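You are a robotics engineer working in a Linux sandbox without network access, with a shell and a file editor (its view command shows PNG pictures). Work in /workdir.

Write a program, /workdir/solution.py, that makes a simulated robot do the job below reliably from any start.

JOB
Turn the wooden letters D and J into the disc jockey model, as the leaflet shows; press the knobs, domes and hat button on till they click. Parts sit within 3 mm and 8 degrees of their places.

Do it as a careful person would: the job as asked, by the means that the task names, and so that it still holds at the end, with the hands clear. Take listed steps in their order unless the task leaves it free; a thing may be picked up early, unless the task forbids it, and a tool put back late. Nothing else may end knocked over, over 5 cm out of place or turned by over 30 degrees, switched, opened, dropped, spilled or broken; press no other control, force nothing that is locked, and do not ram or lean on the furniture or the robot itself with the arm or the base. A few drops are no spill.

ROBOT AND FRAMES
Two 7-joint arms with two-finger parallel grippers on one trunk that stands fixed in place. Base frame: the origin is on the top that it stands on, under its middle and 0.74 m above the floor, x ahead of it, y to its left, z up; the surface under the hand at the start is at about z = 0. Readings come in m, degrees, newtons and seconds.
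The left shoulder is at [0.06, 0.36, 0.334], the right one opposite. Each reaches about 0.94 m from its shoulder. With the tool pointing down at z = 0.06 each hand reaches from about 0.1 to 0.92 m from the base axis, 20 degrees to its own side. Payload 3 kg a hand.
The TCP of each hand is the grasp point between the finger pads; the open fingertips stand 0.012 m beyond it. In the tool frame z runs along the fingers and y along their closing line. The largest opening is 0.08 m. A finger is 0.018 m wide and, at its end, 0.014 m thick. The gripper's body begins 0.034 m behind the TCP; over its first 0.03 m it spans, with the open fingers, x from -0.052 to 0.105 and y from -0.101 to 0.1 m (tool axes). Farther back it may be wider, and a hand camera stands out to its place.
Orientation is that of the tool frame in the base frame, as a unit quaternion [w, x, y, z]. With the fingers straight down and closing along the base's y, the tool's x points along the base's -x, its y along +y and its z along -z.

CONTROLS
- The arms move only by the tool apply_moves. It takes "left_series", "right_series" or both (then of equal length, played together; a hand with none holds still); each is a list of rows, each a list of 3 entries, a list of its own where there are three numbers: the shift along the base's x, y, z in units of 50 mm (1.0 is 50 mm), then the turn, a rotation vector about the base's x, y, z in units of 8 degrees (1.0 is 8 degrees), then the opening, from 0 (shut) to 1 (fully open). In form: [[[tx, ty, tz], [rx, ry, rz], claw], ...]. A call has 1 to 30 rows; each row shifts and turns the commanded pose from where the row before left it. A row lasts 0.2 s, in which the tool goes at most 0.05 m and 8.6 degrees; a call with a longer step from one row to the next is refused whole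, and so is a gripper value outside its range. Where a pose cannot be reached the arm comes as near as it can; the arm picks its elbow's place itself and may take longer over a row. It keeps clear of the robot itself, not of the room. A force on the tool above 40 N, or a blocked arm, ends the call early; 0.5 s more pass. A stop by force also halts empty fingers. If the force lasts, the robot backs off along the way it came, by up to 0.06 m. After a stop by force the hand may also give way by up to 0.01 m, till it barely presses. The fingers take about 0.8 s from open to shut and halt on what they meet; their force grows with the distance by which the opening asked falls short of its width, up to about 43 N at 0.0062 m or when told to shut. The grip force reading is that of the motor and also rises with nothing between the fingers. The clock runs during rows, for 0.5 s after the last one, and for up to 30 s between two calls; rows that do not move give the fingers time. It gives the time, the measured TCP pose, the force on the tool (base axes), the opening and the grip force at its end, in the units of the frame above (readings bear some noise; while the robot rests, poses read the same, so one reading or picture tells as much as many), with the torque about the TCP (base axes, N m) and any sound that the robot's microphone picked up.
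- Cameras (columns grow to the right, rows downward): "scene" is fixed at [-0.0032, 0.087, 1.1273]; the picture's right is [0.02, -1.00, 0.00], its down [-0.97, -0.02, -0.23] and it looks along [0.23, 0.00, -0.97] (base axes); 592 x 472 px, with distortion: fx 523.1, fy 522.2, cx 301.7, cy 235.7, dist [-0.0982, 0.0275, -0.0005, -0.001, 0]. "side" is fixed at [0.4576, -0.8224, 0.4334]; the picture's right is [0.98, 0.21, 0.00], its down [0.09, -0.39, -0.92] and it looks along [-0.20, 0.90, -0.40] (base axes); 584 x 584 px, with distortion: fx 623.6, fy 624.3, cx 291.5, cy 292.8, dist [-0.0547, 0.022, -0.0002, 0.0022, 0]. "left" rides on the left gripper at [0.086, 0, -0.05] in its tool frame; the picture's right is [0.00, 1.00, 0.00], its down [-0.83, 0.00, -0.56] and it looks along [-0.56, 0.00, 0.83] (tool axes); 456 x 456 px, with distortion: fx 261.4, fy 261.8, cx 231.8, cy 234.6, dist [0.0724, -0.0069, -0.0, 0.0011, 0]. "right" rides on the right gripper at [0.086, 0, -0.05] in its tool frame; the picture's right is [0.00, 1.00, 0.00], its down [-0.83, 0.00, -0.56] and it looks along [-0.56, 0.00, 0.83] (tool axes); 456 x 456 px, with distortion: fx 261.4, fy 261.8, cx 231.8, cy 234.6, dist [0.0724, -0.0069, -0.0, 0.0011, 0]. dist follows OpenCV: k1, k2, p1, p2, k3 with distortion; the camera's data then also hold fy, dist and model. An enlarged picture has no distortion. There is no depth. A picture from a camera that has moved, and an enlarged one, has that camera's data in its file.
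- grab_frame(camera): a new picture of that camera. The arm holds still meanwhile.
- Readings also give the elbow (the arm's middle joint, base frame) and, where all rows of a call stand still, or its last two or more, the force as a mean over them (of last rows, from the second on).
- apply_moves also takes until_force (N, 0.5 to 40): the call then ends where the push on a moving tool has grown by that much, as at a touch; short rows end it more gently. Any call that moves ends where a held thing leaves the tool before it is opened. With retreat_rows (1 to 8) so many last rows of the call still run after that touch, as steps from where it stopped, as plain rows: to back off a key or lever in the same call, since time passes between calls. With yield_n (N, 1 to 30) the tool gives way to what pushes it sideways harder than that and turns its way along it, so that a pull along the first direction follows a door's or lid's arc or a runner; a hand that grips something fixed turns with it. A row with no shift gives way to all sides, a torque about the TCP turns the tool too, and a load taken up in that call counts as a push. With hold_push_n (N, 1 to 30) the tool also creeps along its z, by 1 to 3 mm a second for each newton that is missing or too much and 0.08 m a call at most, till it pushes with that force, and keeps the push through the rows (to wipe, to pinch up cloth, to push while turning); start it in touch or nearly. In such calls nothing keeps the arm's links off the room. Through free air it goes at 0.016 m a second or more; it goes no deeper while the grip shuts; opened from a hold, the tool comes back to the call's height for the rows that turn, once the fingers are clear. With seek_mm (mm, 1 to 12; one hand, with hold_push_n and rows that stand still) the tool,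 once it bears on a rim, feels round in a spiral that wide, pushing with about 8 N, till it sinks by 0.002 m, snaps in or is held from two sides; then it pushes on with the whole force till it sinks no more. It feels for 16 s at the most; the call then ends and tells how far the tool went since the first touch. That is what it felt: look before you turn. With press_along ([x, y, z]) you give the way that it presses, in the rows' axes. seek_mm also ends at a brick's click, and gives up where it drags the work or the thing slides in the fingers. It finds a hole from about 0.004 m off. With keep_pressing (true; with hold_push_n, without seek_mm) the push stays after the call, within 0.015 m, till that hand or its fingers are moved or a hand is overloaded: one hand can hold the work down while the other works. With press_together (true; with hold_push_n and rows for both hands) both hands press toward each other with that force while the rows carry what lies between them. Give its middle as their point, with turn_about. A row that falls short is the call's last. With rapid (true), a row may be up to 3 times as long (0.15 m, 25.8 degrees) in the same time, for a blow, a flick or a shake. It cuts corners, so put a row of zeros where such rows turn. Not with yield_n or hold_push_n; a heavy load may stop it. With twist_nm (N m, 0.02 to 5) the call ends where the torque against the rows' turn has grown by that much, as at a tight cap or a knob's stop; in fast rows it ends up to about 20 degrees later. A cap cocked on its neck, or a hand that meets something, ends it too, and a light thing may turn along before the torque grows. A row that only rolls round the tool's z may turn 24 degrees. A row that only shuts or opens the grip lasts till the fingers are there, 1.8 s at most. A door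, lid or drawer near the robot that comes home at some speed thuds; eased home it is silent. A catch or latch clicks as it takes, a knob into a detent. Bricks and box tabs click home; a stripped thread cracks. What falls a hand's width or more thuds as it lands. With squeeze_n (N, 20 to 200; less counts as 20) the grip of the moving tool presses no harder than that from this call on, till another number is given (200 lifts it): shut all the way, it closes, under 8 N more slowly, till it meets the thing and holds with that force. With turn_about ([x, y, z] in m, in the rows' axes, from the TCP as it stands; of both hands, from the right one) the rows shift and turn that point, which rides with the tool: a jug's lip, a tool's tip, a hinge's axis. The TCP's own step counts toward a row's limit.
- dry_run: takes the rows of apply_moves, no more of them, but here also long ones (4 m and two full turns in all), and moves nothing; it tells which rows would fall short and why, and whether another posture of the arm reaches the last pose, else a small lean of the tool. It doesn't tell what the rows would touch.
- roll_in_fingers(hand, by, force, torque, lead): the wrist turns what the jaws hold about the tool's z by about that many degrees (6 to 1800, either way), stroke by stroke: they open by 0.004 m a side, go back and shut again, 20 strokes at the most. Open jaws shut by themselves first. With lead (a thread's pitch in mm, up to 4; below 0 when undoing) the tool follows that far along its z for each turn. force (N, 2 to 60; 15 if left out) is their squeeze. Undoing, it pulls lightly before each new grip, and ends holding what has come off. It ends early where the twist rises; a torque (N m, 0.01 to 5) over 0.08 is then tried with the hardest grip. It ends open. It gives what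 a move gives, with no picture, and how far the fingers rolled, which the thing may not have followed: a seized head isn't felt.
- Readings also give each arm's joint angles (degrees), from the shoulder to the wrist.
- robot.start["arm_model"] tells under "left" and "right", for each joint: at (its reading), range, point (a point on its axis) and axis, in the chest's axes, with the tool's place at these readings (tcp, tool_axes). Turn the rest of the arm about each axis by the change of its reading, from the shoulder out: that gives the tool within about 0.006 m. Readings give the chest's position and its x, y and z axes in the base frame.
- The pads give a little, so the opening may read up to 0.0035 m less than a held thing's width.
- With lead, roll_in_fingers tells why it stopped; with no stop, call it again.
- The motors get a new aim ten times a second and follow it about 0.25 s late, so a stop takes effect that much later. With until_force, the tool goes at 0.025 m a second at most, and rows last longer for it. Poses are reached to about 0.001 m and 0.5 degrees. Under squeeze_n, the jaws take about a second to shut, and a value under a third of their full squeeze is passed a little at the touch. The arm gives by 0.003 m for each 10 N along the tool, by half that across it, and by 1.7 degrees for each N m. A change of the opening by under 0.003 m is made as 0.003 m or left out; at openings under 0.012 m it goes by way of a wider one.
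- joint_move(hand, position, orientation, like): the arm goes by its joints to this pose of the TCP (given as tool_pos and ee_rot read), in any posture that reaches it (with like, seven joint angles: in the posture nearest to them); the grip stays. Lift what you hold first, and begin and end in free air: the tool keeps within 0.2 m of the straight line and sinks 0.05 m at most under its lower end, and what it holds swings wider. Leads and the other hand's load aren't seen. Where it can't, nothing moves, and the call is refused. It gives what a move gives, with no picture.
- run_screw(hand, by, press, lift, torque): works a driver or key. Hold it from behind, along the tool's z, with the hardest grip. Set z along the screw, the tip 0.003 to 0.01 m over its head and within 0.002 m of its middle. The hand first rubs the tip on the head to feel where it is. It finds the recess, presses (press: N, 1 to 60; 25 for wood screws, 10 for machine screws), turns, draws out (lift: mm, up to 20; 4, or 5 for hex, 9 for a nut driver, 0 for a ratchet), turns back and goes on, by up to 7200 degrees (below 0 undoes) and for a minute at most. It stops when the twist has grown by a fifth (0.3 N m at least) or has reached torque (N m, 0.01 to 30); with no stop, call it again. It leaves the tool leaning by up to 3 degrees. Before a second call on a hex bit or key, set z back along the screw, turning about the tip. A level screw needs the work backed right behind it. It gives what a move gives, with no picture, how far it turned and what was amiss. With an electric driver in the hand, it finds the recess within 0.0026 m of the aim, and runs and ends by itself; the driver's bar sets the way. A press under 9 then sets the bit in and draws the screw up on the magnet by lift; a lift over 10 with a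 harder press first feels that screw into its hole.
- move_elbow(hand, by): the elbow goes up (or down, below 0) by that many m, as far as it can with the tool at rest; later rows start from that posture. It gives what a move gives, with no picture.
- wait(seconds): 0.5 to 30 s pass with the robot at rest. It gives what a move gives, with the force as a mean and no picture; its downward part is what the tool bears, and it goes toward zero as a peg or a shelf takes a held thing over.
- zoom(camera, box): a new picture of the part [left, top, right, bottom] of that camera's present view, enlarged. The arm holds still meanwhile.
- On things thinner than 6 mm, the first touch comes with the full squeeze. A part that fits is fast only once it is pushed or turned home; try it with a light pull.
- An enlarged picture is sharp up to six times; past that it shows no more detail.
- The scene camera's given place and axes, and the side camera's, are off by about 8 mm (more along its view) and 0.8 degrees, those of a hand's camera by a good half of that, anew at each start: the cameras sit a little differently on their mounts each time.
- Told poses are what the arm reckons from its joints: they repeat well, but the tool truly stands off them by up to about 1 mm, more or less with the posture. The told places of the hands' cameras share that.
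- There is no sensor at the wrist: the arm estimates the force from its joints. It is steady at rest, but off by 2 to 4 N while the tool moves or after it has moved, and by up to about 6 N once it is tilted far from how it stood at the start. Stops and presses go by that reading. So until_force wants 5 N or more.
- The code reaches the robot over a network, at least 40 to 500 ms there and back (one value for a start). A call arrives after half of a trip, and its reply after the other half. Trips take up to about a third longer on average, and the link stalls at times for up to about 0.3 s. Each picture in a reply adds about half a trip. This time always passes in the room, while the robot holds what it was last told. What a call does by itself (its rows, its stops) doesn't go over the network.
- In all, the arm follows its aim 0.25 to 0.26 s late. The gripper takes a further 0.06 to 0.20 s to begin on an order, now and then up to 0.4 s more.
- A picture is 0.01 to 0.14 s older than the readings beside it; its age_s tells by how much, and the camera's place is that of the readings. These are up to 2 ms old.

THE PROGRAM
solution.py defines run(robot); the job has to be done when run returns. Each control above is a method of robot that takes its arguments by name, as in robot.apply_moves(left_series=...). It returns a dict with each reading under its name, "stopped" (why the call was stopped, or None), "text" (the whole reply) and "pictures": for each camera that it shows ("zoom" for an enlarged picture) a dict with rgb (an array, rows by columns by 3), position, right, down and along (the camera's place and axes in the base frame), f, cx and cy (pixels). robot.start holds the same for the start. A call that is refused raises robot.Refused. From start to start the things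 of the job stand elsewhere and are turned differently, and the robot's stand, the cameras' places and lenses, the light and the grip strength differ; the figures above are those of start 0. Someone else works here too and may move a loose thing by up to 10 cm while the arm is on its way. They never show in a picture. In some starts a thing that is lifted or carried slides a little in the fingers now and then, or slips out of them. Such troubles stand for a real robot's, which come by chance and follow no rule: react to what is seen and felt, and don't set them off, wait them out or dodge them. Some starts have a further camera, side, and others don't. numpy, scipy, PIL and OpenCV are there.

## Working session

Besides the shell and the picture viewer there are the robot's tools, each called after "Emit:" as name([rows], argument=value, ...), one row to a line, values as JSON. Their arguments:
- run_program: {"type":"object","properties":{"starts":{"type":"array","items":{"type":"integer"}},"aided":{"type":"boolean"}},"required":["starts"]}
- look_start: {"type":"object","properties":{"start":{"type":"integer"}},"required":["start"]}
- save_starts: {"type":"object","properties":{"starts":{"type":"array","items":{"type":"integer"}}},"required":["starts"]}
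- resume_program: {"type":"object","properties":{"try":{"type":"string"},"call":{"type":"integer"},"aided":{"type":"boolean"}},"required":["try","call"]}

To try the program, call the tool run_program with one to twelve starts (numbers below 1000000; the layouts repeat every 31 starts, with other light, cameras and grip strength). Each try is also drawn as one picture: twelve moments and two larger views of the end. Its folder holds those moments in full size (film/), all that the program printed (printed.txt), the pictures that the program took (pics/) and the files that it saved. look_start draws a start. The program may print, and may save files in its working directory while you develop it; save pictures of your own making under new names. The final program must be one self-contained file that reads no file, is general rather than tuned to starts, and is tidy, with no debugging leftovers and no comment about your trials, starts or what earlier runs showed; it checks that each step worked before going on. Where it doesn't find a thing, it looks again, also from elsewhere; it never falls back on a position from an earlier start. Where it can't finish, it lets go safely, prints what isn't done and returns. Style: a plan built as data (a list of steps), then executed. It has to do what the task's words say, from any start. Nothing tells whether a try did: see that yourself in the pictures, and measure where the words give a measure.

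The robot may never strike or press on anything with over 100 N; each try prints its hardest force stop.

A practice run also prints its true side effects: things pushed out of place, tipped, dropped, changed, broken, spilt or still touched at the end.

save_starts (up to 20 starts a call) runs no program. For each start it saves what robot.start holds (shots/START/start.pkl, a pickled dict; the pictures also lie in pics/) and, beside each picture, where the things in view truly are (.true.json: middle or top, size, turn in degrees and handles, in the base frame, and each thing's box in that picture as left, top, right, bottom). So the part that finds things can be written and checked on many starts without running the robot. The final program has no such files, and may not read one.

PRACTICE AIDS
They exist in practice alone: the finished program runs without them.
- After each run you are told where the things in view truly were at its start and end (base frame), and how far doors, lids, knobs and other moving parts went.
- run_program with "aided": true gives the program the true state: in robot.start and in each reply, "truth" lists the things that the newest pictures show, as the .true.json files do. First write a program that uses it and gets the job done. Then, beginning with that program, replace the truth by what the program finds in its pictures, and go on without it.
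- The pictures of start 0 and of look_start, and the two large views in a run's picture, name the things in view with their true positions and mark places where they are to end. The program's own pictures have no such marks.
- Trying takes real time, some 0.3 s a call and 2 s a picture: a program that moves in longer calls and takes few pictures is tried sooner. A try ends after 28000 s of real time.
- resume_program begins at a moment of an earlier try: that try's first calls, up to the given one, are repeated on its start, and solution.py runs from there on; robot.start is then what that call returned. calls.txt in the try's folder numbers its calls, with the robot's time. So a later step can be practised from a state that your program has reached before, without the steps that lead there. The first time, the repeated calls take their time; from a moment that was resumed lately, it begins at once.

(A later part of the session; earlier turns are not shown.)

```bash
cd /workdir && cat src/40_edges.py src/45_fit.py src/55_room.py
```

```text
# ----------------------------------------------------------------------------
# Pictures, and fitting shapes to their edges
# ----------------------------------------------------------------------------

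class Camera:
    """What has been learnt of a camera: how it truly sits on its mount, how sure that is, and its colour cast."""

    def __init__(self):
        self.correction = np.eye(4)
        self.covariance = np.diag([6 * MM] * 3 + [0.6 * DEG] * 3) ** 2
        self.gain = np.ones(3, np.float32)


class View:
    """A picture without distortion, with the pose of its camera and the robot's bodies that may show in it."""

    def __init__(self, picture, camera, riders=(), balls=np.zeros((0, 4))):
        self.raw, self.camera, self.riders, self.balls = picture['rgb'], camera, list(riders), balls
        self.size = np.array(self.raw.shape[1::-1])
        self.focal = np.array([picture['f'], picture.get('fy', picture['f'])])
        self.middle = np.array([picture['cx'], picture['cy']])
        u, _, vt = np.linalg.svd(np.transpose([picture['right'], picture['down'], picture['along']]))
        self.told = frame(u @ vt, picture['position'])

    @property
    def pose(self):
        return self.told @ self.camera.correction

    @property
    def tool(self):
        return self.told @ inverse(CAMERA_MOUNT)

    @property
    def rgb(self):
        return self.raw * self.camera.gain

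    @property
    def eye(self):
        return self.pose[:3, 3]

    @cached_property
    def labels(self):
        return paint_labels(cv2.GaussianBlur(self.rgb, (0, 0), 0.8), 0.14 * self.focal[0] / self.eye[2])

    @property
    def matrix(self):
        """The 3 x 4 matrix that takes points to pixels times their depth."""
        pose = self.pose
        optics = np.array([[self.focal[0], 0, self.middle[0]], [0, self.focal[1], self.middle[1]], [0, 0, 1]])
        return optics @ pose[:3, :3].T @ np.c_[np.eye(3), -pose[:3, 3]]

    def project(self, points):
        """Pixels and depths of points."""
        matrix, shape = self.matrix, np.shape(points)[:-1]
        scaled = matrix[:, :3] @ np.reshape(points, (-1, 3)).T + matrix[:, 3:]
        return (scaled[:2] / np.maximum(scaled[2], 1e-3)).T.reshape(shape + (2,)), scaled[2].reshape(shape)

    def rays(self, pixels):
        """Rays through pixels, scaled to a depth of one."""
        back = np.linalg.inv(self.matrix[:, :3])
        return pixels @ back[:, :2].T + back[:, 2]

    def holds(self, pixels, border=0):
        x, y = pixels[..., 0], pixels[..., 1]
        return (np.minimum(x, y) >= border) & (x <= self.size[0] - 1 - border) & (y <= self.size[1] - 1 - border)

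    @lru_cache(maxsize=32)
    def blurred(self, blur):
        return cv2.GaussianBlur(self.raw.astype(np.uint16) * 64, (0, 0), blur)

    def sample(self, pixels, blur=0.6):
        flat = np.asarray(pixels, np.float32).reshape(len(pixels), -1, 2)
        levels = cv2.remap(self.blurred(blur), flat, None, cv2.INTER_LINEAR, borderMode=cv2.BORDER_REPLICATE)
        return levels.reshape(pixels.shape[:-1] + (3,)) * (self.camera.gain / 64)


def trace_body(body, eye, rays):
    """Depths at which rays from an eye meet a body, with the normals and colours there (-1 on a miss)."""
    shape, rot = body.shape, body.pose[:3, :3]
    to_centre = body.centre - eye
    near = np.nonzero((to_centre @ to_centre - shape.radius ** 2) * dot(rays, rays) < (rays @ to_centre) ** 2)[0]
    depth, normal, colour = np.full(len(rays), np.inf), np.zeros((len(rays), 3)), np.full(len(rays), -1)
    if len(near):
        depth[near], plane = shape.trace((eye - body.pose[:3, 3]) @ rot, rays[near] @ rot)
        normal[near] = shape.planes[plane, :3]
        colour[near] = np.where(np.isfinite(depth[near]), shape.colours[shape.plane_piece[plane]], -1)
    return depth, normal, colour


def in_the_way(bodies, eye, rays):
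    """Those bodies that a bundle of rays comes near."""
    if not len(rays) or not bodies:
        return []
    middle = unit(rays.mean(0))
    width = np.arccos(min(1, (unit(rays) @ middle).min()))
    centres, radii = np.array([body.centre for body in bodies]) - eye, np.array([body.shape.radius for body in bodies])
    near = (angle_between(centres, middle) < width + np.arcsin(np.minimum(1, radii / norm(centres)))) | (radii > norm(centres))
    return list(itertools.compress(bodies, near))


def nearest_depth(bodies, eye, rays):
    depths = [trace_body(body, eye, rays)[0] for body in in_the_way(bodies, eye, rays)]
    return np.min([np.full(len(rays), np.inf)] + depths, 0)


@dataclass
class Edges:
    """Samples of the edges that a shape shows in one view."""
    ends: np.ndarray      # the two corners that each lies between
    share: np.ndarray     # how far from the first to the second
    across: np.ndarray    # unit normal in the picture
    sides: np.ndarray     # colours behind and ahead along that normal, -1 for the background
    length: np.ndarray    # the pixels of edge that each stands for

    def points(self, shape):
        a, b = shape.corners[self.ends[:, 0]], shape.corners[self.ends[:, 1]]
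        return a + self.share[:, None] * (b - a)

    @property
    def weight(self):
        """Borders of a colour count fully; creases, and wood against the wooden table, show less surely."""
        faint = (self.sides < 0) | (self.sides == WOOD)
        return np.where((self.sides[:, 0] == self.sides[:, 1]) | faint.all(1), 0.45, 1.0)

    def only(self, keep):
        return Edges(*(column[keep] for column in vars(self).values()))


def visible_edges(view, body, others, count):
    """Up to count samples of the outline, creases and colour borders that no other body hides."""
    shape, pose = body.shape, body.pose
    eye = carry(inverse(pose), view.eye)
    facing = np.einsum('ekj,ej->ek', shape.edge_normals, eye - shape.corners[shape.edge_ends[:, 0]]) > 0
    ends = shape.edge_ends[(facing[:, 0] != facing[:, 1]) | (shape.sharp & facing[:, 0])]
    pixels = view.project(carry(pose, shape.corners))[0]
    run = pixels[ends[:, 1]] - pixels[ends[:, 0]]
    length = np.minimum(norm(run), 400)
    total = np.cumsum(length) + 1e-9
    spacing = max(total[-1] / count, 2.5)
    marks = (np.arange(count) + 0.5) * spacing
    marks = marks[marks < total[-1]]
    which = np.searchsorted(total, marks)
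    edges = Edges(ends[which], 1 - (total[which] - marks) / length[which], unit(run[which]) @ [[0, 1], [-1, 0]],
                  np.zeros((len(which), 2), int), np.full(len(which), spacing))
    pixels, depth = view.project(carry(pose, edges.points(shape)))
    inside = view.holds(pixels, 4) & (depth > 0.02)
    edges, pixels, depth = edges.only(inside), pixels[inside], depth[inside]
    beside = np.concatenate([pixels + side * 0.8 * edges.across for side in (-1, 1, 0)])
    met, normal, colour = (a.reshape(3, len(pixels), *a.shape[1:])
                           for a in trace_body(body, view.eye, view.rays(beside)))
    met = np.minimum(met, 9)
    stands_out = ((colour[0] != colour[1]) | (dot(normal[0], normal[1]) < np.cos(CREASE))
                  | (np.abs(met[0] - met[1]) > 6 * MM))
    edges.sides = colour[:2].T
    seen = stands_out & (met[2] > depth - 0.4 * MM) & (np.maximum(colour[0], colour[1]) >= 0)
    edges, pixels, depth = edges.only(seen), pixels[seen], depth[seen]
    beside = np.concatenate([pixels + side * 4 * edges.across for side in (-1, 1)])
    hidden = nearest_depth(list(others) + view.riders, view.eye, view.rays(beside)).reshape(2, -1).min(0)
    return edges.only(hidden > depth - 3 * MM)


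def match_edges(view, edges, pixels, reach):
    """For each sample, how far along its normal the picture shows the edge, and how clearly (0 to 1)."""
    step = max(1, int(round(reach / 9)))
    half = int(np.ceil(reach / step)) + 3
    offsets = np.arange(-half, half + 1) * step
    line = pixels[:, None] + offsets[:, None] * edges.across[:, None]
    along = (edges.across @ [[0, -1], [1, 0]])[:, None] * (step + 0.5)
    rgb = sum(view.sample(line + k * along, 0.6 * step) for k in (-1, 0, 1)) / 3
    logs = np.log(rgb + 14)
    change = logs[:, 2:] - logs[:, :-2]
    brightness = change @ np.float32([1, 1, 1]) / 3
    contrast = np.hypot(brightness, 1.5 * norm(change - brightness[..., None]))
    behind, ahead = edges.sides[:, :1], edges.sides[:, 1:]
    hsv = shades(rgb)
    like_behind, like_ahead = (likeness(hsv, np.where(a < 0, b, a), 2.0) for a, b in ((behind, ahead), (ahead, behind)))
    like_behind, like_ahead = like_behind[:, :-4], like_ahead[:, 4:]
    fits = ((0.12 + np.where(behind < 0, 1 - 0.7 * like_behind, like_behind))
            * (0.12 + np.where(ahead < 0, 1 - 0.7 * like_ahead, like_ahead)))
    strength = contrast[:, 1:-1]
    peak = (strength >= contrast[:, :-2]) & (strength >= contrast[:, 2:])
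    clarity = peak * strength ** 2 / (strength ** 2 + 0.07 ** 2) * np.minimum(1, 1.5 * np.sqrt(fits))
    best = np.argmax(clarity * np.sqrt(fits * strength) * np.exp(-(offsets[2:-2] / reach) ** 2), 1)
    rows = np.arange(len(pixels))
    window = rgb[rows[:, None], best[:, None] + np.arange(5)]
    level = np.einsum('nkc,nc->nk', window, window[:, 3] - window[:, 1])
    before, middle, after = (level[:, 2:] - level[:, :-2]).T
    nudge = np.clip((after - before) / np.maximum(2 * (2 * middle - before - after), 1e-6), -0.8, 0.8)
    return offsets[best + 2] + nudge * step, clarity[rows, best]


def motion_jacobian(view, points, across, pivot):
    """Pixels along the normals for each small shift and turn of points about a pivot."""
    local = (points - view.eye) @ view.pose[:3, :3]
    scaled = across * view.focal / local[..., 2:]
    by_shift = np.concatenate([scaled, -dot(scaled, local[..., :2])[..., None] / local[..., 2:]], -1)
    by_shift = by_shift @ view.pose[:3, :3].T
    return np.concatenate([by_shift, np.cross(points - pivot, by_shift)], -1)


def nudged(pose, motion, pivot):
    """A pose after a shift and a turn about a pivot."""
    rot = rot_of(motion[..., 3:])
    return frame(rot, pivot + motion[..., :3] - (rot @ pivot[..., None])[..., 0]) @ pose


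def spread(shift, angle, axes=np.eye(4)):
    """A covariance of small motions, from the likely shift in mm and turn in degrees (one value, or one per axis)."""
    root = np.kron(np.eye(2), axes[:3, :3]) * np.r_[np.broadcast_to(shift, 3) * MM, np.broadcast_to(angle, 3) * DEG]
    return root @ root.T


LOOSE = spread(15, 20)
FINE_REACHES = (1.5, 0.8, 0.4)
WIDE_REACHES = (5, 3) + FINE_REACHES


@dataclass
class Fit:
    motion: np.ndarray      # takes the bodies from where they were thought to be to where they show
    covariance: np.ndarray
    support: np.ndarray     # per view, the millimetres of edge that were found and that were sought
    lesson: tuple           # the camera's correction and its covariance after this fit

    @property
    def share(self):
        return self.support[:, 0].sum() / max(self.support[:, 1].sum(), 1e-6)

    @property
    def last_share(self):
        return self.support[-1, 0] / max(self.support[-1, 1], 1e-6)

    @property
    def evidence(self):
        found, sought = self.support.sum(0)
        return found - 0.8 * (sought - found)


def fit_edges(sightings, others=(), prior=LOOSE, reaches=WIDE_REACHES, count=160, wobble=0.3, blur=0.06, learn=False):
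    """Moves rigid groups of bodies, one group for each view, all by one motion until their edges match the pictures.

    Each view may be off by a wobble of its own, and each edge by a blur (in mm, like the reaches of the search).
    With learn, the mount of the camera that took all the views is estimated along with it.
    """
    camera = sightings[0][0].camera
    correction = camera.correction
    pivot = sightings[0][1][0].centre
    size = 12 + 3 * len(sightings)
    stiffness = np.diag(np.full(size, (wobble * MM) ** -2))
    stiffness[:6, :6] = np.linalg.inv(prior)
    stiffness[6:12, 6:12] = np.linalg.inv(camera.covariance)
    state = np.zeros(size)
    for reach in reaches:
        motion = nudged(np.eye(4), state[:6], pivot)
        rows, support = [], np.zeros((len(sightings), 2))
        for index, (view, bodies) in enumerate(sightings):
            own = slice(12 + 3 * index, 15 + 3 * index)
            group = [body.moved(shifted(motion, state[own])) for body in bodies]
            found = [(body, visible_edges(view, body, [b for b in group if b is not body] + list(others), count))
                     for body in group]
            edges = Edges(*(np.concatenate([getattr(e, name) for _, e in found]) for name in vars(found[0][1])))
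            if len(edges.share) < 4:
                continue
            points = np.vstack([carry(body.pose, e.points(body.shape)) for body, e in found])
            pixels, depth = view.project(points)
            scale = view.focal[0] * MM / np.median(depth)
            offsets, clarity = match_edges(view, edges, pixels, max(2.5, reach * scale))
            jacobian = np.zeros((len(points), size))
            jacobian[:, :6] = motion_jacobian(view, points, edges.across, pivot + state[:3])
            jacobian[:, own] = jacobian[:, :3]
            if learn:
                by_eye = -motion_jacobian(view, points, edges.across, view.eye)
                jacobian[:, 6:12] = (by_eye.reshape(-1, 3) @ view.pose[:3, :3]).reshape(-1, 6)
            noise = max(0.7, max(blur, reach / 4) * scale)
            rows.append((jacobian / noise, (offsets + jacobian @ state) / noise,
                         clarity * edges.weight * min(1, 30 / len(points))))
            close = np.abs(offsets) < max(1.5, 0.3 * scale)
            worth = edges.weight * edges.length / scale
            support[index] = worth @ (close * np.minimum(1, 2 * clarity)), worth.sum()
        information = stiffness
        if rows:
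            jacobian, wanted, weight = map(np.concatenate, zip(*rows))
            for width, power in ((3, 1), (2, 1), (1.5, 1), (1.5, 2), (1.5, 2)):
                trust = weight / (1 + ((wanted - jacobian @ state) / width) ** 2) ** power
                information = stiffness + jacobian.T @ (jacobian * trust[:, None])
                state = np.linalg.solve(information, jacobian.T @ (trust * wanted))
        camera.correction = correction @ frame(rot_of(state[9:12]), state[6:9])
    covariance = np.linalg.inv(information)
    lesson, camera.correction = (camera.correction, covariance[6:12, 6:12]), correction
    return Fit(nudged(np.eye(4), state[:6], pivot), covariance[:6, :6], support, lesson)

# ----------------------------------------------------------------------------
# The room
# ----------------------------------------------------------------------------

TABLE = np.array([0.8, 1.4])
TRUNK = Kind(painted('black', lathe([(50, 0), (50, 80)]), block((-100, 75), (-30, 30), (80, 108)),
                     *limb([(0, 0, 100), (-200, 0, 900)], 24)))
FOOT = Kind(painted('white', lathe([(74, 0), (74, 15), (60, 130)]), np.vstack([block((-155, -10), (-98, 98), (0, 18)), slab(90, 130, (0, 18))])))
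LEAFLET = Kind(painted('white', block((0, 200), (-210, 210), (0, 4)), prism([(0, 4), (5, 4), (165, 259), (161, 262)], 420),
                       prism([(130, 200), (180, 4), (190, 4), (136, 208)], 330)))
LEAFLET_FROM_CORNER = np.array([-0.211, -0.7, 0])
BOARD = Kind(painted('wood', slab(270, 240, (0, 6))))
PEG_BOARD = Kind(BOARD.pieces + painted('wood', *(slab(width, depth, (6, top)) + (x, y, 0) for x, y, width, depth, top in (
    (92, -43, 15, 15, 76), (92, -43, 7, 7, 86), (92, 79, 8, 14, 16), (-25, 89, 7, 7, 16), (-62, -96, 7, 7, 16)))))
MAP_STEP = 0.003


def warmth(rgb):
    return np.log((rgb[..., 0] + 8) / (rgb[..., 2] + 8))


def find_corner(views, guess=(0.72, 0.75), reach=(0.22, 0.35)):
    """The table's far left corner, from where its warm wood gives way to the pale walls and the leaflet."""
    pairs = []
    for step in (0.012, 0.025):
        pairs += [((-step, y, 0), (step, y, 0)) for y in np.arange(-1.38, 0, 0.03) if abs(y + 0.7) > 0.3]
        pairs += [((x, -step, 0), (x, step, 0)) for x in np.arange(-0.7, 0, 0.03)]
        slope = np.array([0.16, 0, 0.26])
        pairs += [LEAFLET_FROM_CORNER + y * Y + [-step * X, step / 2 * unit(slope)] for y in np.arange(-0.2, 0.21, 0.02)]
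        pairs += [LEAFLET_FROM_CORNER + share * slope + np.outer([0.21 + step, 0.21 - step / 2], side * Y)
                  for share in np.arange(0.03, 0.5, 0.05) for side in (1, -1)]
    pairs = np.array(pairs)
    corners = np.array(list(itertools.product(*(np.arange(a - b, a + b, 0.006) for a, b in zip(guess, reach)), [0])))
    score = np.zeros(len(corners))
    for view in views:
        for chunk in np.array_split(np.arange(len(corners)), len(corners) // 300 + 1):
            pixels, depth = view.project(corners[chunk, None, None] + pairs)
            warm = warmth(view.sample(pixels, 1.5))
            seen = (view.holds(pixels) & (depth > 0.1)).all(-1)
            score[chunk] += (seen * np.clip(warm[..., 0] - warm[..., 1] - 0.03, -0.15, 0.15)).sum(-1)
    return corners[score.argmax()]


def warmth_slopes(views, origin, size):
    """How the wood's warmth changes along x and y on a level map, averaged over the views."""
    to_world = np.array([[0, MAP_STEP, origin[0]], [MAP_STEP, 0, origin[1]], [0, 0, origin[2]], [0, 0, 1]])
    total, count = np.zeros((2, size, size), np.float32), np.full((size, size), 0.3, np.float32)
    for view in views:
        warm, wood = (cv2.warpPerspective(np.float32(layer), view.matrix @ to_world, (size, size),
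                                          flags=cv2.INTER_LINEAR | cv2.WARP_INVERSE_MAP)
                      for layer in (cv2.GaussianBlur(warmth(view.rgb), (0, 0), 1.5), view.labels == WOOD))
        seen = cv2.erode(wood, np.ones((4, 4))) > 0.5
        total += np.clip(np.gradient(warm), -0.04, 0.04) * seen
        count += seen
    return cv2.GaussianBlur(np.dstack(total / count), (0, 0), 0.8)


def find_slab(views, kind, middle, reach, yaws, taken=()):
    """The best place near a middle for a wooden slab, darker than the table, that doesn't lie across those taken."""
    half = kind.shape.corners[:8].max(0)
    size = int(2 * (reach + 0.16) / MAP_STEP)
    origin = np.r_[middle[:2] - size * MAP_STEP / 2, half[2]]
    slopes = warmth_slopes(views, origin, size)
    points = origin + MAP_STEP * np.dstack([*np.indices((size, size)), np.zeros((size, size))])
    sides = np.round(half[:2] / MAP_STEP).astype(int)
    free = (norm(points[..., :2] - middle[:2]) < reach) & (np.abs(points[..., 0] - middle[0]) < 0.25)
    for body in taken:
        local = carry(inverse(body.pose), points)[..., :2]
        free &= box_distance(local, body.shape.low[:2], body.shape.high[:2]) > 0.8 * half[:2].min()
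    layers, best = np.float32(np.dstack([slopes, free])), (-1, None)
    for yaw in yaws:
        warp = cv2.getRotationMatrix2D((size / 2, size / 2), -yaw, 1)
        turned, rot, score = cv2.warpAffine(layers, warp, free.shape), turn(2, yaw * DEG), 0
        for axis in (0, 1):
            rise = ndimage.uniform_filter1d(turned[..., :2] @ np.float32(rot[:2, axis]), 2 * sides[1 - axis], 1 - axis)
            score += sum(np.sqrt(np.maximum(side * np.roll(rise, side * sides[axis], axis), 0)) for side in (1, -1))
        spot = np.unravel_index(np.argmax(score * (turned[..., 2] == 1)), score.shape)
        if score[spot] > best[0]:
            place = middle * [1, 1, 0] + rot[:, :2] @ (np.array(spot) - size / 2) * MAP_STEP
            best = (score[spot], frame(rot, place))
    return Body(kind, best[1])
```

```bash
cd /workdir && cat src/60_hand.py src/75_plan.py
```

```text
# ----------------------------------------------------------------------------
# A hand with its arm and its camera
# ----------------------------------------------------------------------------

ROW_TIME, ROW_SHIFT, ROW_TURN, MAX_ROWS = 0.2, 0.05, 8 * DEG, 30
TOOL_DOWN = np.diag([-1.0, 1.0, -1.0])
GUARD_FORCE = 10
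PAD_GIVE = 0.0042


class Setback(Exception):
    """Something didn't go as planned; the step may be tried again."""


class Dropped(Setback):
    """A part has left the fingers."""


class Hand:
    def __init__(self, cell, side):
        start = cell.robot.start
        self.cell, self.side = cell, side
        self.chain = Chain(side, start)
        self.camera = Camera()
        self.optics = start['pictures'][side]
        self.asked_opening = start[f'{side}_gripper_width']
        self.load = None  # the part between the fingers, with its pose in the tool frame
        self.load_width = 0.0
        self.parked = False
        self.offsets = []
        self.drift = np.eye(4)  # from the tool's pose as read to its pose as the last picture gives it

    def reading(self, name):
        return np.array(self.cell.reply[f'{self.side}_{name}'], float)

    @property
    def other(self):
        return next(hand for hand in self.cell.hands if hand is not self)

    @property
    def q(self):
        return self.chain.from_reading(self.reading('joint angles'))

    @property
    def pose(self):
        return self.told_pose @ self.drift

    @property
    def told_pose(self):
        return frame(Rotation.from_quat(np.roll(self.reading('ee_rot'), -1)).as_matrix(), self.reading('tool_pos'))

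    @property
    def opening(self):
        return float(self.reading('gripper_width'))

    def balls(self, q=None):
        return np.c_[self.chain.balls(self.chain.links(self.q if q is None else q)), BALL_RADIUS]

    def riding_balls(self):
        """Balls in the tool frame round the fingers and what they hold."""
        return np.vstack([finger_balls(self.opening)] + ([load_balls(self.load)] if self.load else []))

    def fingers(self, pose):
        return finger_bodies(FINGER, pose, self.opening)

    # -- seeing

    def snap(self, box):
        """An enlarged picture, placed in the same frame as the arm's own readings."""
        picture = dict(self.cell.call('zoom', camera=self.side, box=[float(b) for b in box])['pictures']['zoom'])
        if len(self.offsets) < 24:
            self.offsets.append(picture['position'] - carry(self.told_pose, CAMERA_MOUNT[:3, 3]))
        picture['position'] = picture['position'] - np.mean(self.offsets, 0)
        view = View(picture, self.camera, balls=np.vstack([self.balls()[BALL_LINK < 5], self.other.balls()]))
        self.drift = inverse(self.told_pose) @ view.tool
        view.riders = self.fingers(view.tool) + self.other.fingers(self.other.pose) + [Body(HAND_BLOCKS, self.other.pose)]
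        return view

    def zoom_on(self, points, margin):
        """A picture of points with a margin round them."""
        local = carry(inverse(self.pose @ CAMERA_MOUNT @ self.camera.correction), points)
        flat = local[:, :2] / np.maximum(local[:, 2:], 0.02)
        flat *= 1 + self.optics['dist'][0] * np.minimum(np.sum(flat ** 2, 1, keepdims=True), 2)
        size = min(self.optics['rgb'].shape[:2])
        pixels = np.clip(flat * self.optics['f'] + [self.optics['cx'], self.optics['cy']], 0, size)
        half = np.ptp(pixels, axis=0).max() / 2 + margin * self.optics['f'] / max(np.median(local[:, 2]), 0.05)
        half = np.clip(half, size / 12, size / 2)
        middle = np.clip((pixels.min(0) + pixels.max(0)) / 2, half, size - half)
        return self.snap([*(middle - half), *(middle + half)])

    def tiles(self, count):
        step = min(self.optics['rgb'].shape[:2]) / count
        return [self.snap(np.array([i, j, i + 1, j + 1]) * step) for i in range(count) for j in range(count)]

    def calibrate(self):
        """Finds how the camera sits on the hand from the fingers, at two openings."""
        sightings = []
        for opening in (0.02, MAX_OPENING):
            self.grip(opening)
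            for index, finger in enumerate(self.fingers(self.pose)):
                view = self.zoom_on(carry(finger.pose, [[0, 0.007, 0]]), 0.023)
                sightings.append((view, self.fingers(view.tool)))
                view.riders = []
        fits = []
        for depth in (0, -9 * MM, 9 * MM):
            self.camera.correction = frame(pos=depth * Z)
            for reaches in ((9, 6, 4, 2.5), (3, 1.5, 0.8, 0.4, 0.4)):
                fit = fit_edges(sightings, prior=spread(0.05, 0.01), reaches=reaches, wobble=0.05, blur=0.25, learn=True)
                self.camera.correction = fit.lesson[0]
            fits.append(fit)
        fit = max(fits, key=lambda fit: fit.share)
        self.camera.correction, self.camera.covariance = fit.lesson[0], fit.lesson[1] * 2
        whites = []
        for view, fingers in sightings:
            pixels = np.argwhere(np.ones(view.size // 8)) * 8
            for finger in fingers:
                _, normals, colours = trace_body(finger, view.eye, view.rays(pixels))
                facing = (colours == WHITE) & (normals @ finger.pose[:3, :3].T @ view.tool[:3, 0] > 0.7)
                whites.append(view.raw[tuple(pixels[facing].T[::-1])] + 1.0)
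        whites = np.vstack(whites)
        self.camera.gain = np.float32(np.median(whites.mean(1, keepdims=True) / whites, 0).clip(0.85, 1.18))
        return fit.share

    # -- moving

    def rows(self, shift, rotation, count):
        claw = float(np.clip(self.asked_opening / MAX_OPENING, 0, 1))
        return [[(shift / count / ROW_SHIFT).tolist(), (rotation / count / ROW_TURN).tolist(), claw]] * count

    def command(self, name, **arguments):
        """Moves the arm, and notices if its load has gone."""
        self.parked = False
        reply = self.cell.call(name, **arguments)
        if self.load and self.opening < self.load_width - PAD_GIVE:
            self.load = None
            raise Dropped(f'a part has slipped out of the {self.side} hand')
        return reply

    def play(self, rows, **options):
        return self.command('apply_moves', **{f'{self.side}_series': rows}, **options)

    def grip(self, opening):
        self.asked_opening = min(opening, MAX_OPENING)
        return self.play(self.rows(np.zeros(3), np.zeros(3), 1))

    def glide(self, goal, speed=0.15, **options):
        """Moves the tool straight to a pose; gives the reason if the move was stopped."""
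        start = self.pose
        shift, rotation = goal[:3, 3] - start[:3, 3], vector_of(goal[:3, :3] @ start[:3, :3].T)
        count = max(1, int(np.ceil(max(norm(shift) / (speed * ROW_TIME), norm(rotation) / (0.8 * ROW_TURN)))))
        rows = self.rows(shift, rotation, count)
        for first in range(0, count, MAX_ROWS):
            stopped = self.play(rows[first:first + MAX_ROWS], **options)['stopped']
            if stopped:
                return stopped

    def creep(self, goal):
        """Moves slowly where nothing should be in the way, and comes back if something is."""
        start = self.pose
        if self.glide(goal, 0.025, until_force=GUARD_FORCE) or gap(self.pose, goal)[0] > 3 * MM:
            self.glide(start, 0.04)
            raise Setback(f'the {self.side} hand met something')

    def enter(self, lane):
        """Goes to the entry of a lane, in a posture from which the arm can follow it."""
        self.other.park() if not self.other.load else None
        space, tried = self.cell.space(self), []
        for q in lane.postures:
            if len(tried) < 5 and all(travel_of(q, other) > 0.12 for other in tried):
                tried.append(q)
                inward = [*lane.ways[0][::-1], lane.pose, *lane.ways[1]]
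                if self.travel(space, q) and np.isfinite(follow_ways(self.chain, space, self.q[None], [inward])[1][0]):
                    return
        raise Setback(f'the {self.side} arm finds no way to the part')

    def postures(self, space, poses, costs, extra, samples=24):
        """Postures clear of everything that reach any of the poses, with the pose's index, the best first."""
        q, valid = self.chain.solve(poses, samples)
        which, q = np.nonzero(valid)[0], q[valid]
        order = np.argsort(np.asarray(costs)[which] + self.chain.awkwardness(q) + 0.3 * travel_of(q, self.q))[:3000]
        for batch in np.array_split(order, len(order) // 100 + 1):
            if len(batch):
                room, own = space.arm_gaps(self.chain, q[batch], extra)
                yield from ((q[i], which[i]) for i in batch[(room > 0.015) & (own > 0.018)])

    def travel(self, space, goal):
        """Goes to a posture through free air; tells whether it got there."""
        route = find_route(self.chain, space, self.q, goal, self.riding_balls(), self.cell.rng)
        for q in route or ():
            pose = self.chain.tool(q)
            try:
                reply = self.command('joint_move', hand=self.side, position=pose[:3, 3].tolist(),
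                                     orientation=np.roll(Rotation.from_matrix(pose[:3, :3]).as_quat(), 1).tolist(),
                                     like=self.chain.to_reading(q))
            except self.cell.robot.Refused:
                return False
            if reply['stopped']:
                raise Setback(f'the {self.side} arm was stopped on its way: {reply["stopped"]}')
            if travel_of(self.q, q) > 0.45:
                return False
        return route is not None

    def go_to_any(self, poses, costs):
        """Goes to the best of several tool poses; gives its index, or None."""
        space, tried = self.cell.space(self), []
        for q, index in self.postures(space, poses, costs, self.riding_balls()):
            if all(travel_of(q, other) > 0.15 for other in tried):
                if self.travel(space, q):
                    return index
                tried.append(q)
                if len(tried) == 6:
                    break

    def rest_postures(self):
        """Folded high over the shoulder, the most outward first."""
        outward = 1 if self.side == 'left' else -1
        return np.array([[outward * yaw * DEG, -0.75, 0, -2.25, 0, 1.6, roll * DEG]
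                         for yaw in range(75, -16, -15) for roll in (0, 90, -90)])

    def rest_posture(self):
        cell = self.cell
        space = Space(cell.mounts + cell.furniture, cell.cloth, cell.corner - cell.doubt, np.array([[9.0, 0, 0, 0]]))
        q = self.rest_postures()
        return q[np.argmax(np.minimum(space.arm_gaps(self.chain, q, self.riding_balls())[0], 0.035))]

    def park(self):
        if not self.parked:
            goal = self.rest_posture()
            if not any(self.travel(self.cell.space(self), goal) for _ in range(2)):
                poses = shifted(self.chain.tool(goal), self.cell.rng.normal(0, 0.03, (20, 3)))
                if self.go_to_any(poses, np.zeros(len(poses))) is None:
                    raise Setback(f'the {self.side} arm finds no way to its rest')
            self.parked = True


def camera_poses(point, directions, distances, leans):
    """Tool poses from which the camera sees a point from the given directions, so many degrees off the tool's z."""
    poses, origins = [], []
    for index, direction in enumerate(directions):
        for lean in leans:
            upright_rot = rot_onto(turn(1, -lean * DEG) @ Z, -direction)
            rots = rot_of(np.outer(np.arange(12) * 30 * DEG, direction)) @ upright_rot
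            for distance in distances:
                poses.append(frame(rots, point + distance * direction - rots @ CAMERA_MOUNT[:3, 3]))
                origins += [(index, distance)] * 12
    poses, origins = np.concatenate(poses), np.array(origins)
    return poses, origins[:, 0].astype(int), origins[:, 1]


# ----------------------------------------------------------------------------
# The plan, in the leaflet's order
# ----------------------------------------------------------------------------

@dataclass(eq=False)
class Step:
    name: str
    kind: Kind
    seat: tuple          # where its socket's mouth comes to lie, in mm in the stage's frame
    depth: float         # how far the peg reaches into it, in mm
    after: tuple = ()    # the steps that it stands on
    clicks: bool = False

    def body(self, stage):
        return Body(self.kind, stage.pose @ frame(pos=np.array(self.seat) * MM), self)


PLAN = [
    Step('left desk leg', LEG, (-43, -42, 18), 11),
    Step('right desk leg', LEG, (43, -42, 18), 11),
    Step('desk top', DESK, (0, -42, 57), 21.5, ('left desk leg', 'right desk leg')),
    Step('left record', RECORD, (-43, -42, 66.7), 12, ('desk top',)),
    Step('right record', RECORD, (43, -42, 66.7), 12, ('desk top',)),
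    Step('mixer', MIXER, (0, -42, 66.7), 7.2, ('desk top',)),
    Step('rear knob', KNOB, (0, -29, 80.7), 7, ('mixer',), clicks=True),
    Step('front knob', KNOB, (0, -55, 80.7), 7, ('mixer',), clicks=True),
    Step('trousers', TROUSERS, (0, 24, 18), 10.2),
    Step('shirt', SHIRT, (0, 24, 64), 10, ('trousers',)),
    Step('reaching arm', REACHING_ARM, (-27, 24, 88), 10, ('shirt',)),
    Step('raised arm', RAISED_ARM, (27, 24, 88), 10, ('shirt',)),
    Step('J head', HEAD, (0, 24, 103), 9, ('shirt',)),
    Step('D hat', HAT, (0, 24, 157), 7, ('J head',)),
    Step('headphones', HEADPHONES, (0, 24, 191.6), 15.4, ('D hat',)),
    Step('hat button', BUTTON, (0, 24, 200.3), 7, ('headphones',), clicks=True),
    Step('left speaker', SPEAKER, (-96, 30, 18), 10.2),
    Step('right speaker', SPEAKER, (96, 30, 18), 10.2),
    Step('left dome', DOME, (-96, 30, 80), 8, ('left speaker',), clicks=True),
    Step('right dome', DOME, (96, 30, 80), 8, ('right speaker',), clicks=True),
]
```

```bash
cd /workdir && cat src/65_reach.py src/70_cell.py
```

```text
# ----------------------------------------------------------------------------
# Choosing grasps, and the lanes along which a hand comes and goes
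# ----------------------------------------------------------------------------

SLACK = 0.008     # the fingers open so much wider than the part
STANDOFF = 0.04   # the empty hand comes and goes so far along its fingers
PAD_OFFSETS = np.array(list(itertools.product((0, -4, 4), [0], (2, 5.5, 8.5))))


@dataclass(eq=False)
class Grasps:
    """Tool poses in a part's frame, with the width that each holds, its cost, and which of them are turned alike."""
    poses: np.ndarray
    widths: np.ndarray
    costs: np.ndarray
    groups: np.ndarray

    @staticmethod
    def single(pose, width):
        return Grasps(pose[None], np.array([width]), np.zeros(1), np.zeros(1, int))


@lru_cache
def grasps_of(kind):
    """The grasps whose pads meet nothing but a pinch of the part. Deep, central and near the socket is cheap."""
    cloud, found = kind.shape.cloud.astype(np.float32), []
    ways = itertools.product(enumerate(kind.pinches), np.arange(24) * 15 * DEG, (0, np.pi))
    for group, ((rank, (axis, width, places)), angle, flip) in enumerate(ways):
        rot = rot_onto(Y, axis) @ turn(1, angle) @ turn(2, flip)
        for place, offset in itertools.product(np.array(places), PAD_OFFSETS):
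            pose = frame(rot, (place - rot @ offset) * MM)
            cost = 0.04 * rank + 0.04 * abs(offset[0]) + 0.004 * offset[2] ** 2 + 0.012 * norm(place[:2])
            found.append((pose, width * MM, cost, group))
    return Grasps(*map(np.array, zip(*found)))


def fits_part(kind, grasp, width):
    shut, opened = (hand_distances(kind.shape.cloud, grasp, opening) for opening in (width, width + SLACK))
    return shut[0] > -0.9 * MM and opened[0] > 1.5 * MM and opened[1] > 2 * MM


def backed(pose, distance=STANDOFF):
    return pose @ frame(pos=-distance * Z)


def stations(start, end, step):
    """Poses along a straight way, at most a step apart, without its start."""
    count = int(gap(start, end)[0] / step) + 1
    return frame(start[:3, :3], np.linspace(start[:3, 3], end[:3, 3], count + 1)[1:])


def tightness(gaps, least=0.8 * MM):
    """The cost of gaps at the fingers and at the hand's body; infinite if they are too narrow."""
    if gaps[0] < least or gaps[1] < least + 2 * MM:
        return np.inf
    return 150 * max(0, 3 * MM - gaps[0]) + 80 * max(0, 9 * MM - gaps[1])


def follow_ways(chain, space, q, ways):
    """Where postures end up along each of several ways from one pose, and the cost of the closest call on any."""
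    ends, room = [], np.full(len(q), np.inf)
    for way in ways:
        here = q
        for pose in way:
            here, fine = chain.follow(here, pose)
            outer, own = space.arm_gaps(chain, here)
            room = np.minimum.reduce([room, outer, own - 0.008, np.where(fine, 0.25 * chain.margin(here), 0)])
        ends.append(here)
    return ends, np.where(room > 0.006, 30 * np.maximum(0.025 - room, 0), np.inf)


def lane_postures(chain, space, pose, ways):
    """The postures at the far end of the first way from which the arm gets along all, with their costs, the best first."""
    q, valid = chain.solve(pose[None], 24)
    q = q[valid]
    q = q[np.minimum(*space.arm_gaps(chain, q)) > 0.006] if len(q) else q
    if not len(q):
        return q, np.zeros(0)
    ends, costs = follow_ways(chain, space, q, [[pose, *way] for way in ways])
    costs += chain.awkwardness(q)
    order = np.argsort(costs)[:np.isfinite(costs).sum()]
    return ends[0][order], costs[order]


def least_awkwardness(chain, poses):
    q, valid = chain.solve(poses, 12)
    return np.where(valid, chain.awkwardness(q), np.inf).min(1)


@dataclass
class Lane:
    """How a hand gets to a part and away."""
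    part: Body
    pose: np.ndarray       # of the tool at the part
    width: float
    postures: np.ndarray   # in which the arm may enter, the best first
    ways: list             # from the pose out to the entry, and out to the exit


class Options:
    """A table of costs, by grasp and by the part's symmetry, whose entries rise as they are checked."""
    CHECKS = 1

    def __init__(self, part, grasps):
        self.part, self.grasps = part, grasps
        self.poses = part.pose @ part.kind.symmetries @ grasps.poses[:, None]
        self.costs = np.zeros(self.poses.shape[:2])
        self.checked = np.zeros(self.costs.shape, int)

    def best(self, grasp):
        return grasp, self.costs[grasp].argmin()

    def checks_left(self, grasp):
        return self.CHECKS - self.checked[self.best(grasp)]

    def refine(self, grasp):
        """Checks the best entry once more; a bonus keeps the search from trying all its near equals."""
        entry = self.best(grasp)
        self.costs[entry] += self.check(entry) - 0.15
        self.checked[entry] += 1


class Beside(Options):
    """The ways to grasp a part that the other hand holds."""

    def __init__(self, kind, grasps, other_grasp, other_width):
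        super().__init__(Body(kind, np.eye(4)), grasps)
        self.other_grasp, self.other_width = other_grasp, other_width
        self.other = [np.vstack([body.cloud for body in hand_bodies(backed(other_grasp, back), other_width + slack)])
                      for back, slack in ((0, 0), (0, SLACK), (0.02, SLACK), (STANDOFF, SLACK))]
        facing = self.poses[..., :3, 2] @ other_grasp[:3, 2]
        self.costs += np.where(facing < 0.3, 0.6 * np.maximum(facing + 0.3, 0), np.inf)

    def check(self, entry):
        pose, opening = self.poses[entry], self.grasps.widths[entry[0]] + SLACK
        meetings = [(cloud, 0) for cloud in self.other] + [(self.other[0], back) for back in (0.02, STANDOFF)]
        cost = 0
        for cloud, back in meetings:
            if np.isfinite(cost):
                cost = max(cost, tightness(np.array(hand_distances(cloud, backed(pose, back), opening)) - 2 * MM))
        return cost


class Site(Options):
    """The ways in which one hand can get at a part where it lies, or where it is to stand."""
    CHECKS = 2

    def __init__(self, hand, part, grasps, placing, least_gap=0.8 * MM):
        super().__init__(part, grasps)
        cell = hand.cell
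        self.hand, self.placing, self.least_gap, self.lanes = hand, placing, least_gap, {}
        self.space = cell.space(hand, other_q=hand.other.rest_posture(), more=[part])
        self.around = cell.near(part.centre, 0.19, without=[part])
        cloth = cell.cloth[cKDTree(part.cloud).query(cell.cloth, distance_upper_bound=0.04)[0] > 0.03]
        self.close = Space(self.around + [part], cloth, self.space.corner, None)
        self.aloft = Space(self.around, cloth, self.space.corner, None)
        _, first, group = np.unique(grasps.groups, return_index=True, return_inverse=True)
        lean = np.arccos(np.clip(-self.poses[first][..., 2, 2], -1, 1))
        self.awkwardness = np.full(lean.shape, np.inf)
        self.awkwardness[lean < 100 * DEG] = least_awkwardness(hand.chain, self.poses[first][lean < 100 * DEG])
        self.awkwardness = self.awkwardness[group]
        self.costs += self.awkwardness + (0.4 * (lean / (45 * DEG)) ** 2 + cell.rng.normal(0, cell.whim, lean.shape))[group]
        corners = np.vstack([box_corners(HAND_BOXES), box_corners(FINGER_BOXES[:1]) * [1, 0, 1]])
        self.costs[(self.poses[..., 2, :3] @ corners.T).min(-1) + self.poses[..., 2, 3] < least_gap] = np.inf

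    def check(self, entry):
        return self.check_arm(entry) if self.checked[entry] else self.check_hand(entry)

    def check_hand(self, entry):
        pose, width = self.poses[entry], self.grasps.widths[entry[0]]
        cost = tightness(self.close.hand_gaps(pose, width + SLACK), self.least_gap)
        if np.isinf(cost):
            return cost
        standoff = backed(pose)
        load = load_balls(Body(self.part.kind, inverse(pose) @ self.part.pose))
        empty_top = self.close.clear_above(standoff, finger_balls(width + SLACK))
        laden_top = self.aloft.clear_above(shifted(pose, STANDOFF * UP), np.vstack([finger_balls(width), load]))
        for space, start, end, opening in ((self.close, pose, standoff, width + SLACK), (self.aloft, pose, laden_top, width),
                                           (self.close, standoff, empty_top, width + SLACK)):
            for station in stations(start, end, 0.018):
                cost = max(cost, tightness(space.hand_gaps(station, opening), self.least_gap))
                if np.isinf(cost):
                    return cost
        ways = [[standoff, *stations(standoff, empty_top, 0.06)], list(stations(pose, laden_top, 0.06))]
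        self.lanes[entry] = Lane(self.part, pose, width, None, ways[::-1] if self.placing else ways)
        return cost + self.blindness(pose, width)

    def blindness(self, pose, width):
        """A cost for what the camera would miss, from just above: of the part, and of what lies round its seat."""
        hover = shifted(pose, 0.02 * UP)
        eye, fingers = carry(hover, CAMERA_MOUNT[:3, 3]), finger_bodies(FINGER, hover, width)
        points = self.part.cloud[::len(self.part.shape.cloud) // 12]
        if self.placing:
            seat = self.part.pose[:3, 3]
            points = np.vstack([seat + 0.005 * UP + turn(2, np.arange(6) * 60 * DEG) @ (r * X) for r in (0.007, 0.018)])
            fingers.append(self.part.moved(frame(pos=0.02 * UP)))
        return 0.8 * np.mean(nearest_depth(self.around + fingers, eye, points - eye) < 0.93)

    def check_arm(self, entry):
        lane = self.lanes[entry]
        lane.postures, costs = lane_postures(self.hand.chain, self.space, lane.pose, lane.ways)
        if not len(costs):
            self.costs[self.grasps.groups == self.grasps.groups[entry[0]], entry[1]] += 0.7
        return costs[0] - self.awkwardness[entry] if len(costs) else np.inf

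    def lane(self, grasp):
        return self.lanes[self.best(grasp)]


def best_grasps(tables, effort=5000):
    """The grasps, with their costs, that pass all checks of all tables: the cheapest of each group, the cheapest first."""
    kind, grasps = tables[0].part.kind, tables[0].grasps
    totals = grasps.costs + sum(table.costs.min(1) for table in tables)
    doubtful = np.full(len(totals), grasps is grasps_of(kind))
    for _ in range(effort):
        grasp = totals.argmin()
        table = max(tables, key=lambda table: table.checks_left(grasp))
        if np.isinf(totals[grasp]):
            return
        if doubtful[grasp]:
            doubtful[grasp] = False
            totals[grasp] += 0 if fits_part(kind, grasps.poses[grasp], grasps.widths[grasp]) else np.inf
        elif table.checks_left(grasp):
            before = table.costs.min(1)
            table.refine(grasp)
            still = np.isfinite(totals)
            totals[still] += table.costs.min(1)[still] - before[still]
        else:
            yield totals[grasp], grasp
            totals[grasps.groups == grasps.groups[grasp]] = np.inf


# ----------------------------------------------------------------------------
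# The robot in its room
# ----------------------------------------------------------------------------

LOOK_DIRECTIONS = np.array([turn(2, azimuth * DEG) @ turn(1, slant * DEG) @ UP for slant, azimuths in (
    (5, [0]), (28, range(0, 360, 45)), (48, range(15, 360, 30))) for azimuth in azimuths])
CLOTH_HEIGHT = 0.045


class Cell:
    """The robot and what it knows of its surroundings."""

    def __init__(self, robot):
        self.robot, self.reply = robot, robot.start
        self.rng = np.random.default_rng(1)
        self.whim = 0.0      # how much chance has a say in a choice, so that a new attempt differs from the last
        self.hands = [Hand(self, side) for side in ('left', 'right')]
        self.corner, self.doubt = None, 0.03
        self.mounts = [Body(TRUNK, np.eye(4))] + [Body(FOOT, frame(pos=hand.chain.shoulder * [1, 1, 0]))
                                                  for hand in self.hands]
        self.furniture = []  # the leaflet and the boards
        self.model = []      # the stage and the parts that stand on it
        self.loose = []      # the other parts, as far as they are found
        self.cloth = np.zeros((0, 3))

    def call(self, name, **arguments):
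        reply = getattr(self.robot, name)(**arguments)
        self.reply = {**self.reply, **reply}
        return reply

    @property
    def bodies(self):
        return self.mounts + self.furniture + self.model + self.loose

    def near(self, point, distance=0.2, without=()):
        return [body for body in self.bodies
                if body not in without and norm(body.centre - point) < body.shape.radius + distance]

    def space(self, hand, other_q=None, more=()):
        other = hand.other
        pose = other.pose if other_q is None else other.chain.tool(other_q)
        riding = other.riding_balls()
        balls = np.vstack([other.balls(other_q), np.c_[carry(pose, riding[:, :3]), riding[:, 3]]])
        return Space(list(dict.fromkeys([*self.bodies, *more])), self.cloth, self.corner - self.doubt, balls)

    def hands_for(self, point):
        """The hands, the better placed first."""
        return sorted(self.hands, key=lambda hand: norm(hand.chain.shoulder - point) + 0.1 * hand.parked)

    # -- taking pictures

    def first_look(self):
        views = [View(self.call('zoom', camera=name, box=[0, 0, *picture['rgb'].shape[1::-1]])['pictures']['zoom'],
                      Camera()) for name, picture in self.robot.start['pictures'].items()]
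        self.corner = find_corner(views)
        self.furniture = [Body(LEAFLET, frame(pos=self.corner + LEAFLET_FROM_CORNER))]

    def overview(self, hand, eye, target):
        """Pictures of the table from about a given place."""
        offsets = np.array([(0, 0, 0), (-0.06, 0, 0.03), (0, -0.07 * np.sign(eye[1]), 0), (0, 0, 0.08)])
        options = [camera_poses(target, [unit(eye + offset - target)], [norm(eye + offset - target)], (22, 32))[0]
                   for offset in offsets]
        hand.other.park()
        if hand.go_to_any(np.concatenate(options), np.repeat([0, 0.6, 0.6, 0.8], len(options[0]))) is None:
            return []
        return hand.tiles(2)

    def survey(self, jitter=0.0):
        views = []
        middle = self.corner[1] - TABLE[1] / 2
        for hand, side in zip(self.hands, (1, -1)):
            for x, y in ((0.2, 0.16), (0.46, 0.16), (0.5, 0.47), (0.26, 0.5)):
                eye = np.array([x, middle + side * y, 0.42]) + self.rng.uniform(-jitter, jitter, 3)
                views += self.overview(hand, eye, np.array([0.18 + 0.45 * x, eye[1] - 0.02 * side, 0]))
        return views

    def go_look(self, points, earlier, hands=None, without=(), distances=(0.19, 0.25)):
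        """Brings a camera to where it sees points from another side than the earlier views; gives its hand, or None."""
        centre = (points.min(0) + points.max(0)) / 2
        others = self.near(centre, without=without)
        samples = points[spread_out(points, 12)] + 0.004 * UP
        costs = [4 * np.mean(nearest_depth(others, eye, samples - eye) < 0.97) for eye in centre + 0.22 * LOOK_DIRECTIONS]
        for view in earlier:
            closeness = np.minimum(1, (0.25 / norm(view.eye - centre)) ** 2)
            costs += 3 * closeness * np.exp(-(angle_between(LOOK_DIRECTIONS, view.eye - centre) / (45 * DEG)) ** 2)
        poses, which, distance = camera_poses(centre, LOOK_DIRECTIONS, distances, (12, 28))
        high = carry(poses, np.vstack([box_corners(HAND_BOXES), 0.012 * Z + np.outer([1, -1], 0.055 * Y)]))
        high = high[..., 2].min(1) > TRAVEL_HEIGHT
        for hand in hands or self.hands_for(centre):
            hand.other.park()
            if hand.go_to_any(poses[high], (np.array(costs)[which] + 4 * distance)[high]) is not None:
                return hand

    def look(self, points, earlier, count, **options):
        """Up to count close pictures of points."""
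        views = []
        for _ in range(count):
            hand = self.go_look(points, earlier + views, **options)
            if hand:
                views.append(hand.zoom_on(points, 0.022))
        return views

    # -- finding things

    def sights(self, views, points):
        """The views that show some of the points, read for paints."""
        views = [view for view in views if view.holds(view.project(points)[0]).mean() > 0.25]
        sights = [Sight(view, self.near(points.mean(0), 0.3), self.corner) for view in views]
        return [sight for sight in sights if np.mean(sight.labels_at(points) != UNSEEN) > 0.25]

    def learn_from(self, body, views):
        """Improves the mount of each camera that has seen a body from three sides."""
        for hand in self.hands:
            own = [(view, [body]) for view in views if view.camera is hand.camera]
            if len(own) > 2:
                fit = fit_edges(own, self.near(body.centre, without=[body]), spread(3, 5), (2.5, 1.5, 0.8, 0.8),
                                wobble=1.0, blur=0.3, learn=True)
                if fit.share > 0.7:
                    hand.camera.correction, hand.camera.covariance = fit.lesson

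    def examine(self, blob, wanted, views, keen):
        """The part of a wanted kind that a blob is, if any; takes further views where it is in doubt."""
        findings = []
        for looks in (0, 2, 2):
            if looks:
                views += self.look(blob.points, [sight.view for sight in sights], looks)
            sights = self.sights(views, blob.points)
            blobs = find_blobs(sights, np.maximum(blob.points.min(0) - 0.008, [-9, -9, 0]), blob.points.max(0) + 0.008,
                               0.0025)
            blob = next((new for new in blobs if new.colour == blob.colour), None)
            kinds = [kind for kind in dict.fromkeys(wanted) if blob and blob.may_be(kind)]
            if not kinds:
                return None
            findings = search(kinds, blob, sights, self.near(blob.centre), self.rng)
            share = findings[0].fit.share if findings else 0
            if findings and beyond_doubt(findings) or (looks and share > 0.75):
                break
            if not (keen or share > 0.55):
                return None
        if share > 0.55 and findings[0].colour > 0.5:
            self.learn_from(findings[0].body, [sight.view for sight in sights])
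            return findings[0].body

    def identify(self, wanted, views, low, high):
        """Adds parts of the wanted kinds that lie in a region to the loose ones; gives the kinds still missing."""
        wanted, views = list(wanted), list(views)
        blobs = find_blobs([Sight(view, self.bodies, self.corner) for view in views], low, high, 0.004)
        cloths = [blob.points for blob in blobs if blob.volume > 0.0008 and blob.colour < WHITE]
        if cloths and not len(self.cloth):
            self.cloth = cloths[0][cloths[0][:, 2] < CLOTH_HEIGHT]
        blobs = [blob for blob in blobs if blob.points[:, 2].min() < 0.05]
        blobs.sort(key=lambda blob: (blob.points[:, 2].min() > 0.02, blob.colour))
        for keen in (False, True):
            for blob in blobs:
                while any(blob.may_be(kind) for kind in wanted):
                    body = self.examine(blob, wanted, views, keen)
                    if body is None:
                        break
                    self.loose.append(body)
                    wanted.remove(body.kind)
        return wanted

    @property
    def table_middle(self):
        return self.corner - np.r_[TABLE / 2, 0]

    def find_stage(self, views):
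        """Finds the stage, and by its pegs and what stands on them its front; tells whether that is certain."""
        slab_pose = find_slab(views, STAGE, self.table_middle, 0.45, range(0, 180, 2)).pose
        views = [view for view in views if view.holds(view.project(carry(slab_pose, STAGE.shape.cloud))[0]).mean() > 0.2]
        if not views:
            return False
        model, options = self.model or [Body(STAGE, np.eye(4))], []
        for half_turn, offset in itertools.product((0, np.pi), 11 * MM * np.array([0 * X, X, -X, Y, -Y])):
            stage = Body(STAGE, slab_pose @ frame(turn(2, half_turn), offset))
            stage = stage.moved(fit_edges([(view, [stage]) for view in views], (), spread((8, 8, 0.3), (0.05, 0.05, 2)),
                                          (9, 6, 3, 1.5), 400, 0.5, 0.3).motion)
            parts = [part.moved(stage.pose @ inverse(model[0].pose)) for part in model[1:]]
            fit = fit_edges([(view, [Body(STAGE_PEGS, stage.pose)] + parts) for view in views], (),
                            spread((1, 1, 0.3), (0.05, 0.05, 0.3)), (2, 1), 200, 0.5, 0.3)
            options.append((fit.share, [stage] + parts))
        share, self.model = max(options, key=lambda option: option[0])
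        return share > 0.5

    def find_furniture(self, views):
        def refined(body, shift, angle, reaches):
            prior = spread((shift, shift, 0.1), (0.01, 0.01, angle))
            return body.moved(fit_edges([(view, [body]) for view in views], (), prior, reaches, 400, 0.5, 0.5).motion)

        self.corner, self.doubt = find_corner(views, self.corner, (0.04, 0.04)), 0.012
        leaflet = refined(Body(LEAFLET, frame(pos=self.corner + LEAFLET_FROM_CORNER)), 15, 3, (20, 12, 6, 3, 2))
        certain = self.find_stage(views)
        left, right = (find_slab(views, BOARD, self.table_middle + side * 0.3 * Y, 0.25, range(-20, 21), self.model)
                       for side in (1, -1))
        self.furniture = [leaflet, refined(left, 4, 1, (4, 3, 2)), Body(PEG_BOARD, refined(right, 4, 1, (4, 3, 2)).pose)]
        return certain

    def take_stock(self, wanted, views):
        high = self.corner + 0.08 * UP
        return self.identify(wanted, views, np.r_[0, high[1] - TABLE[1], 0], high)
```

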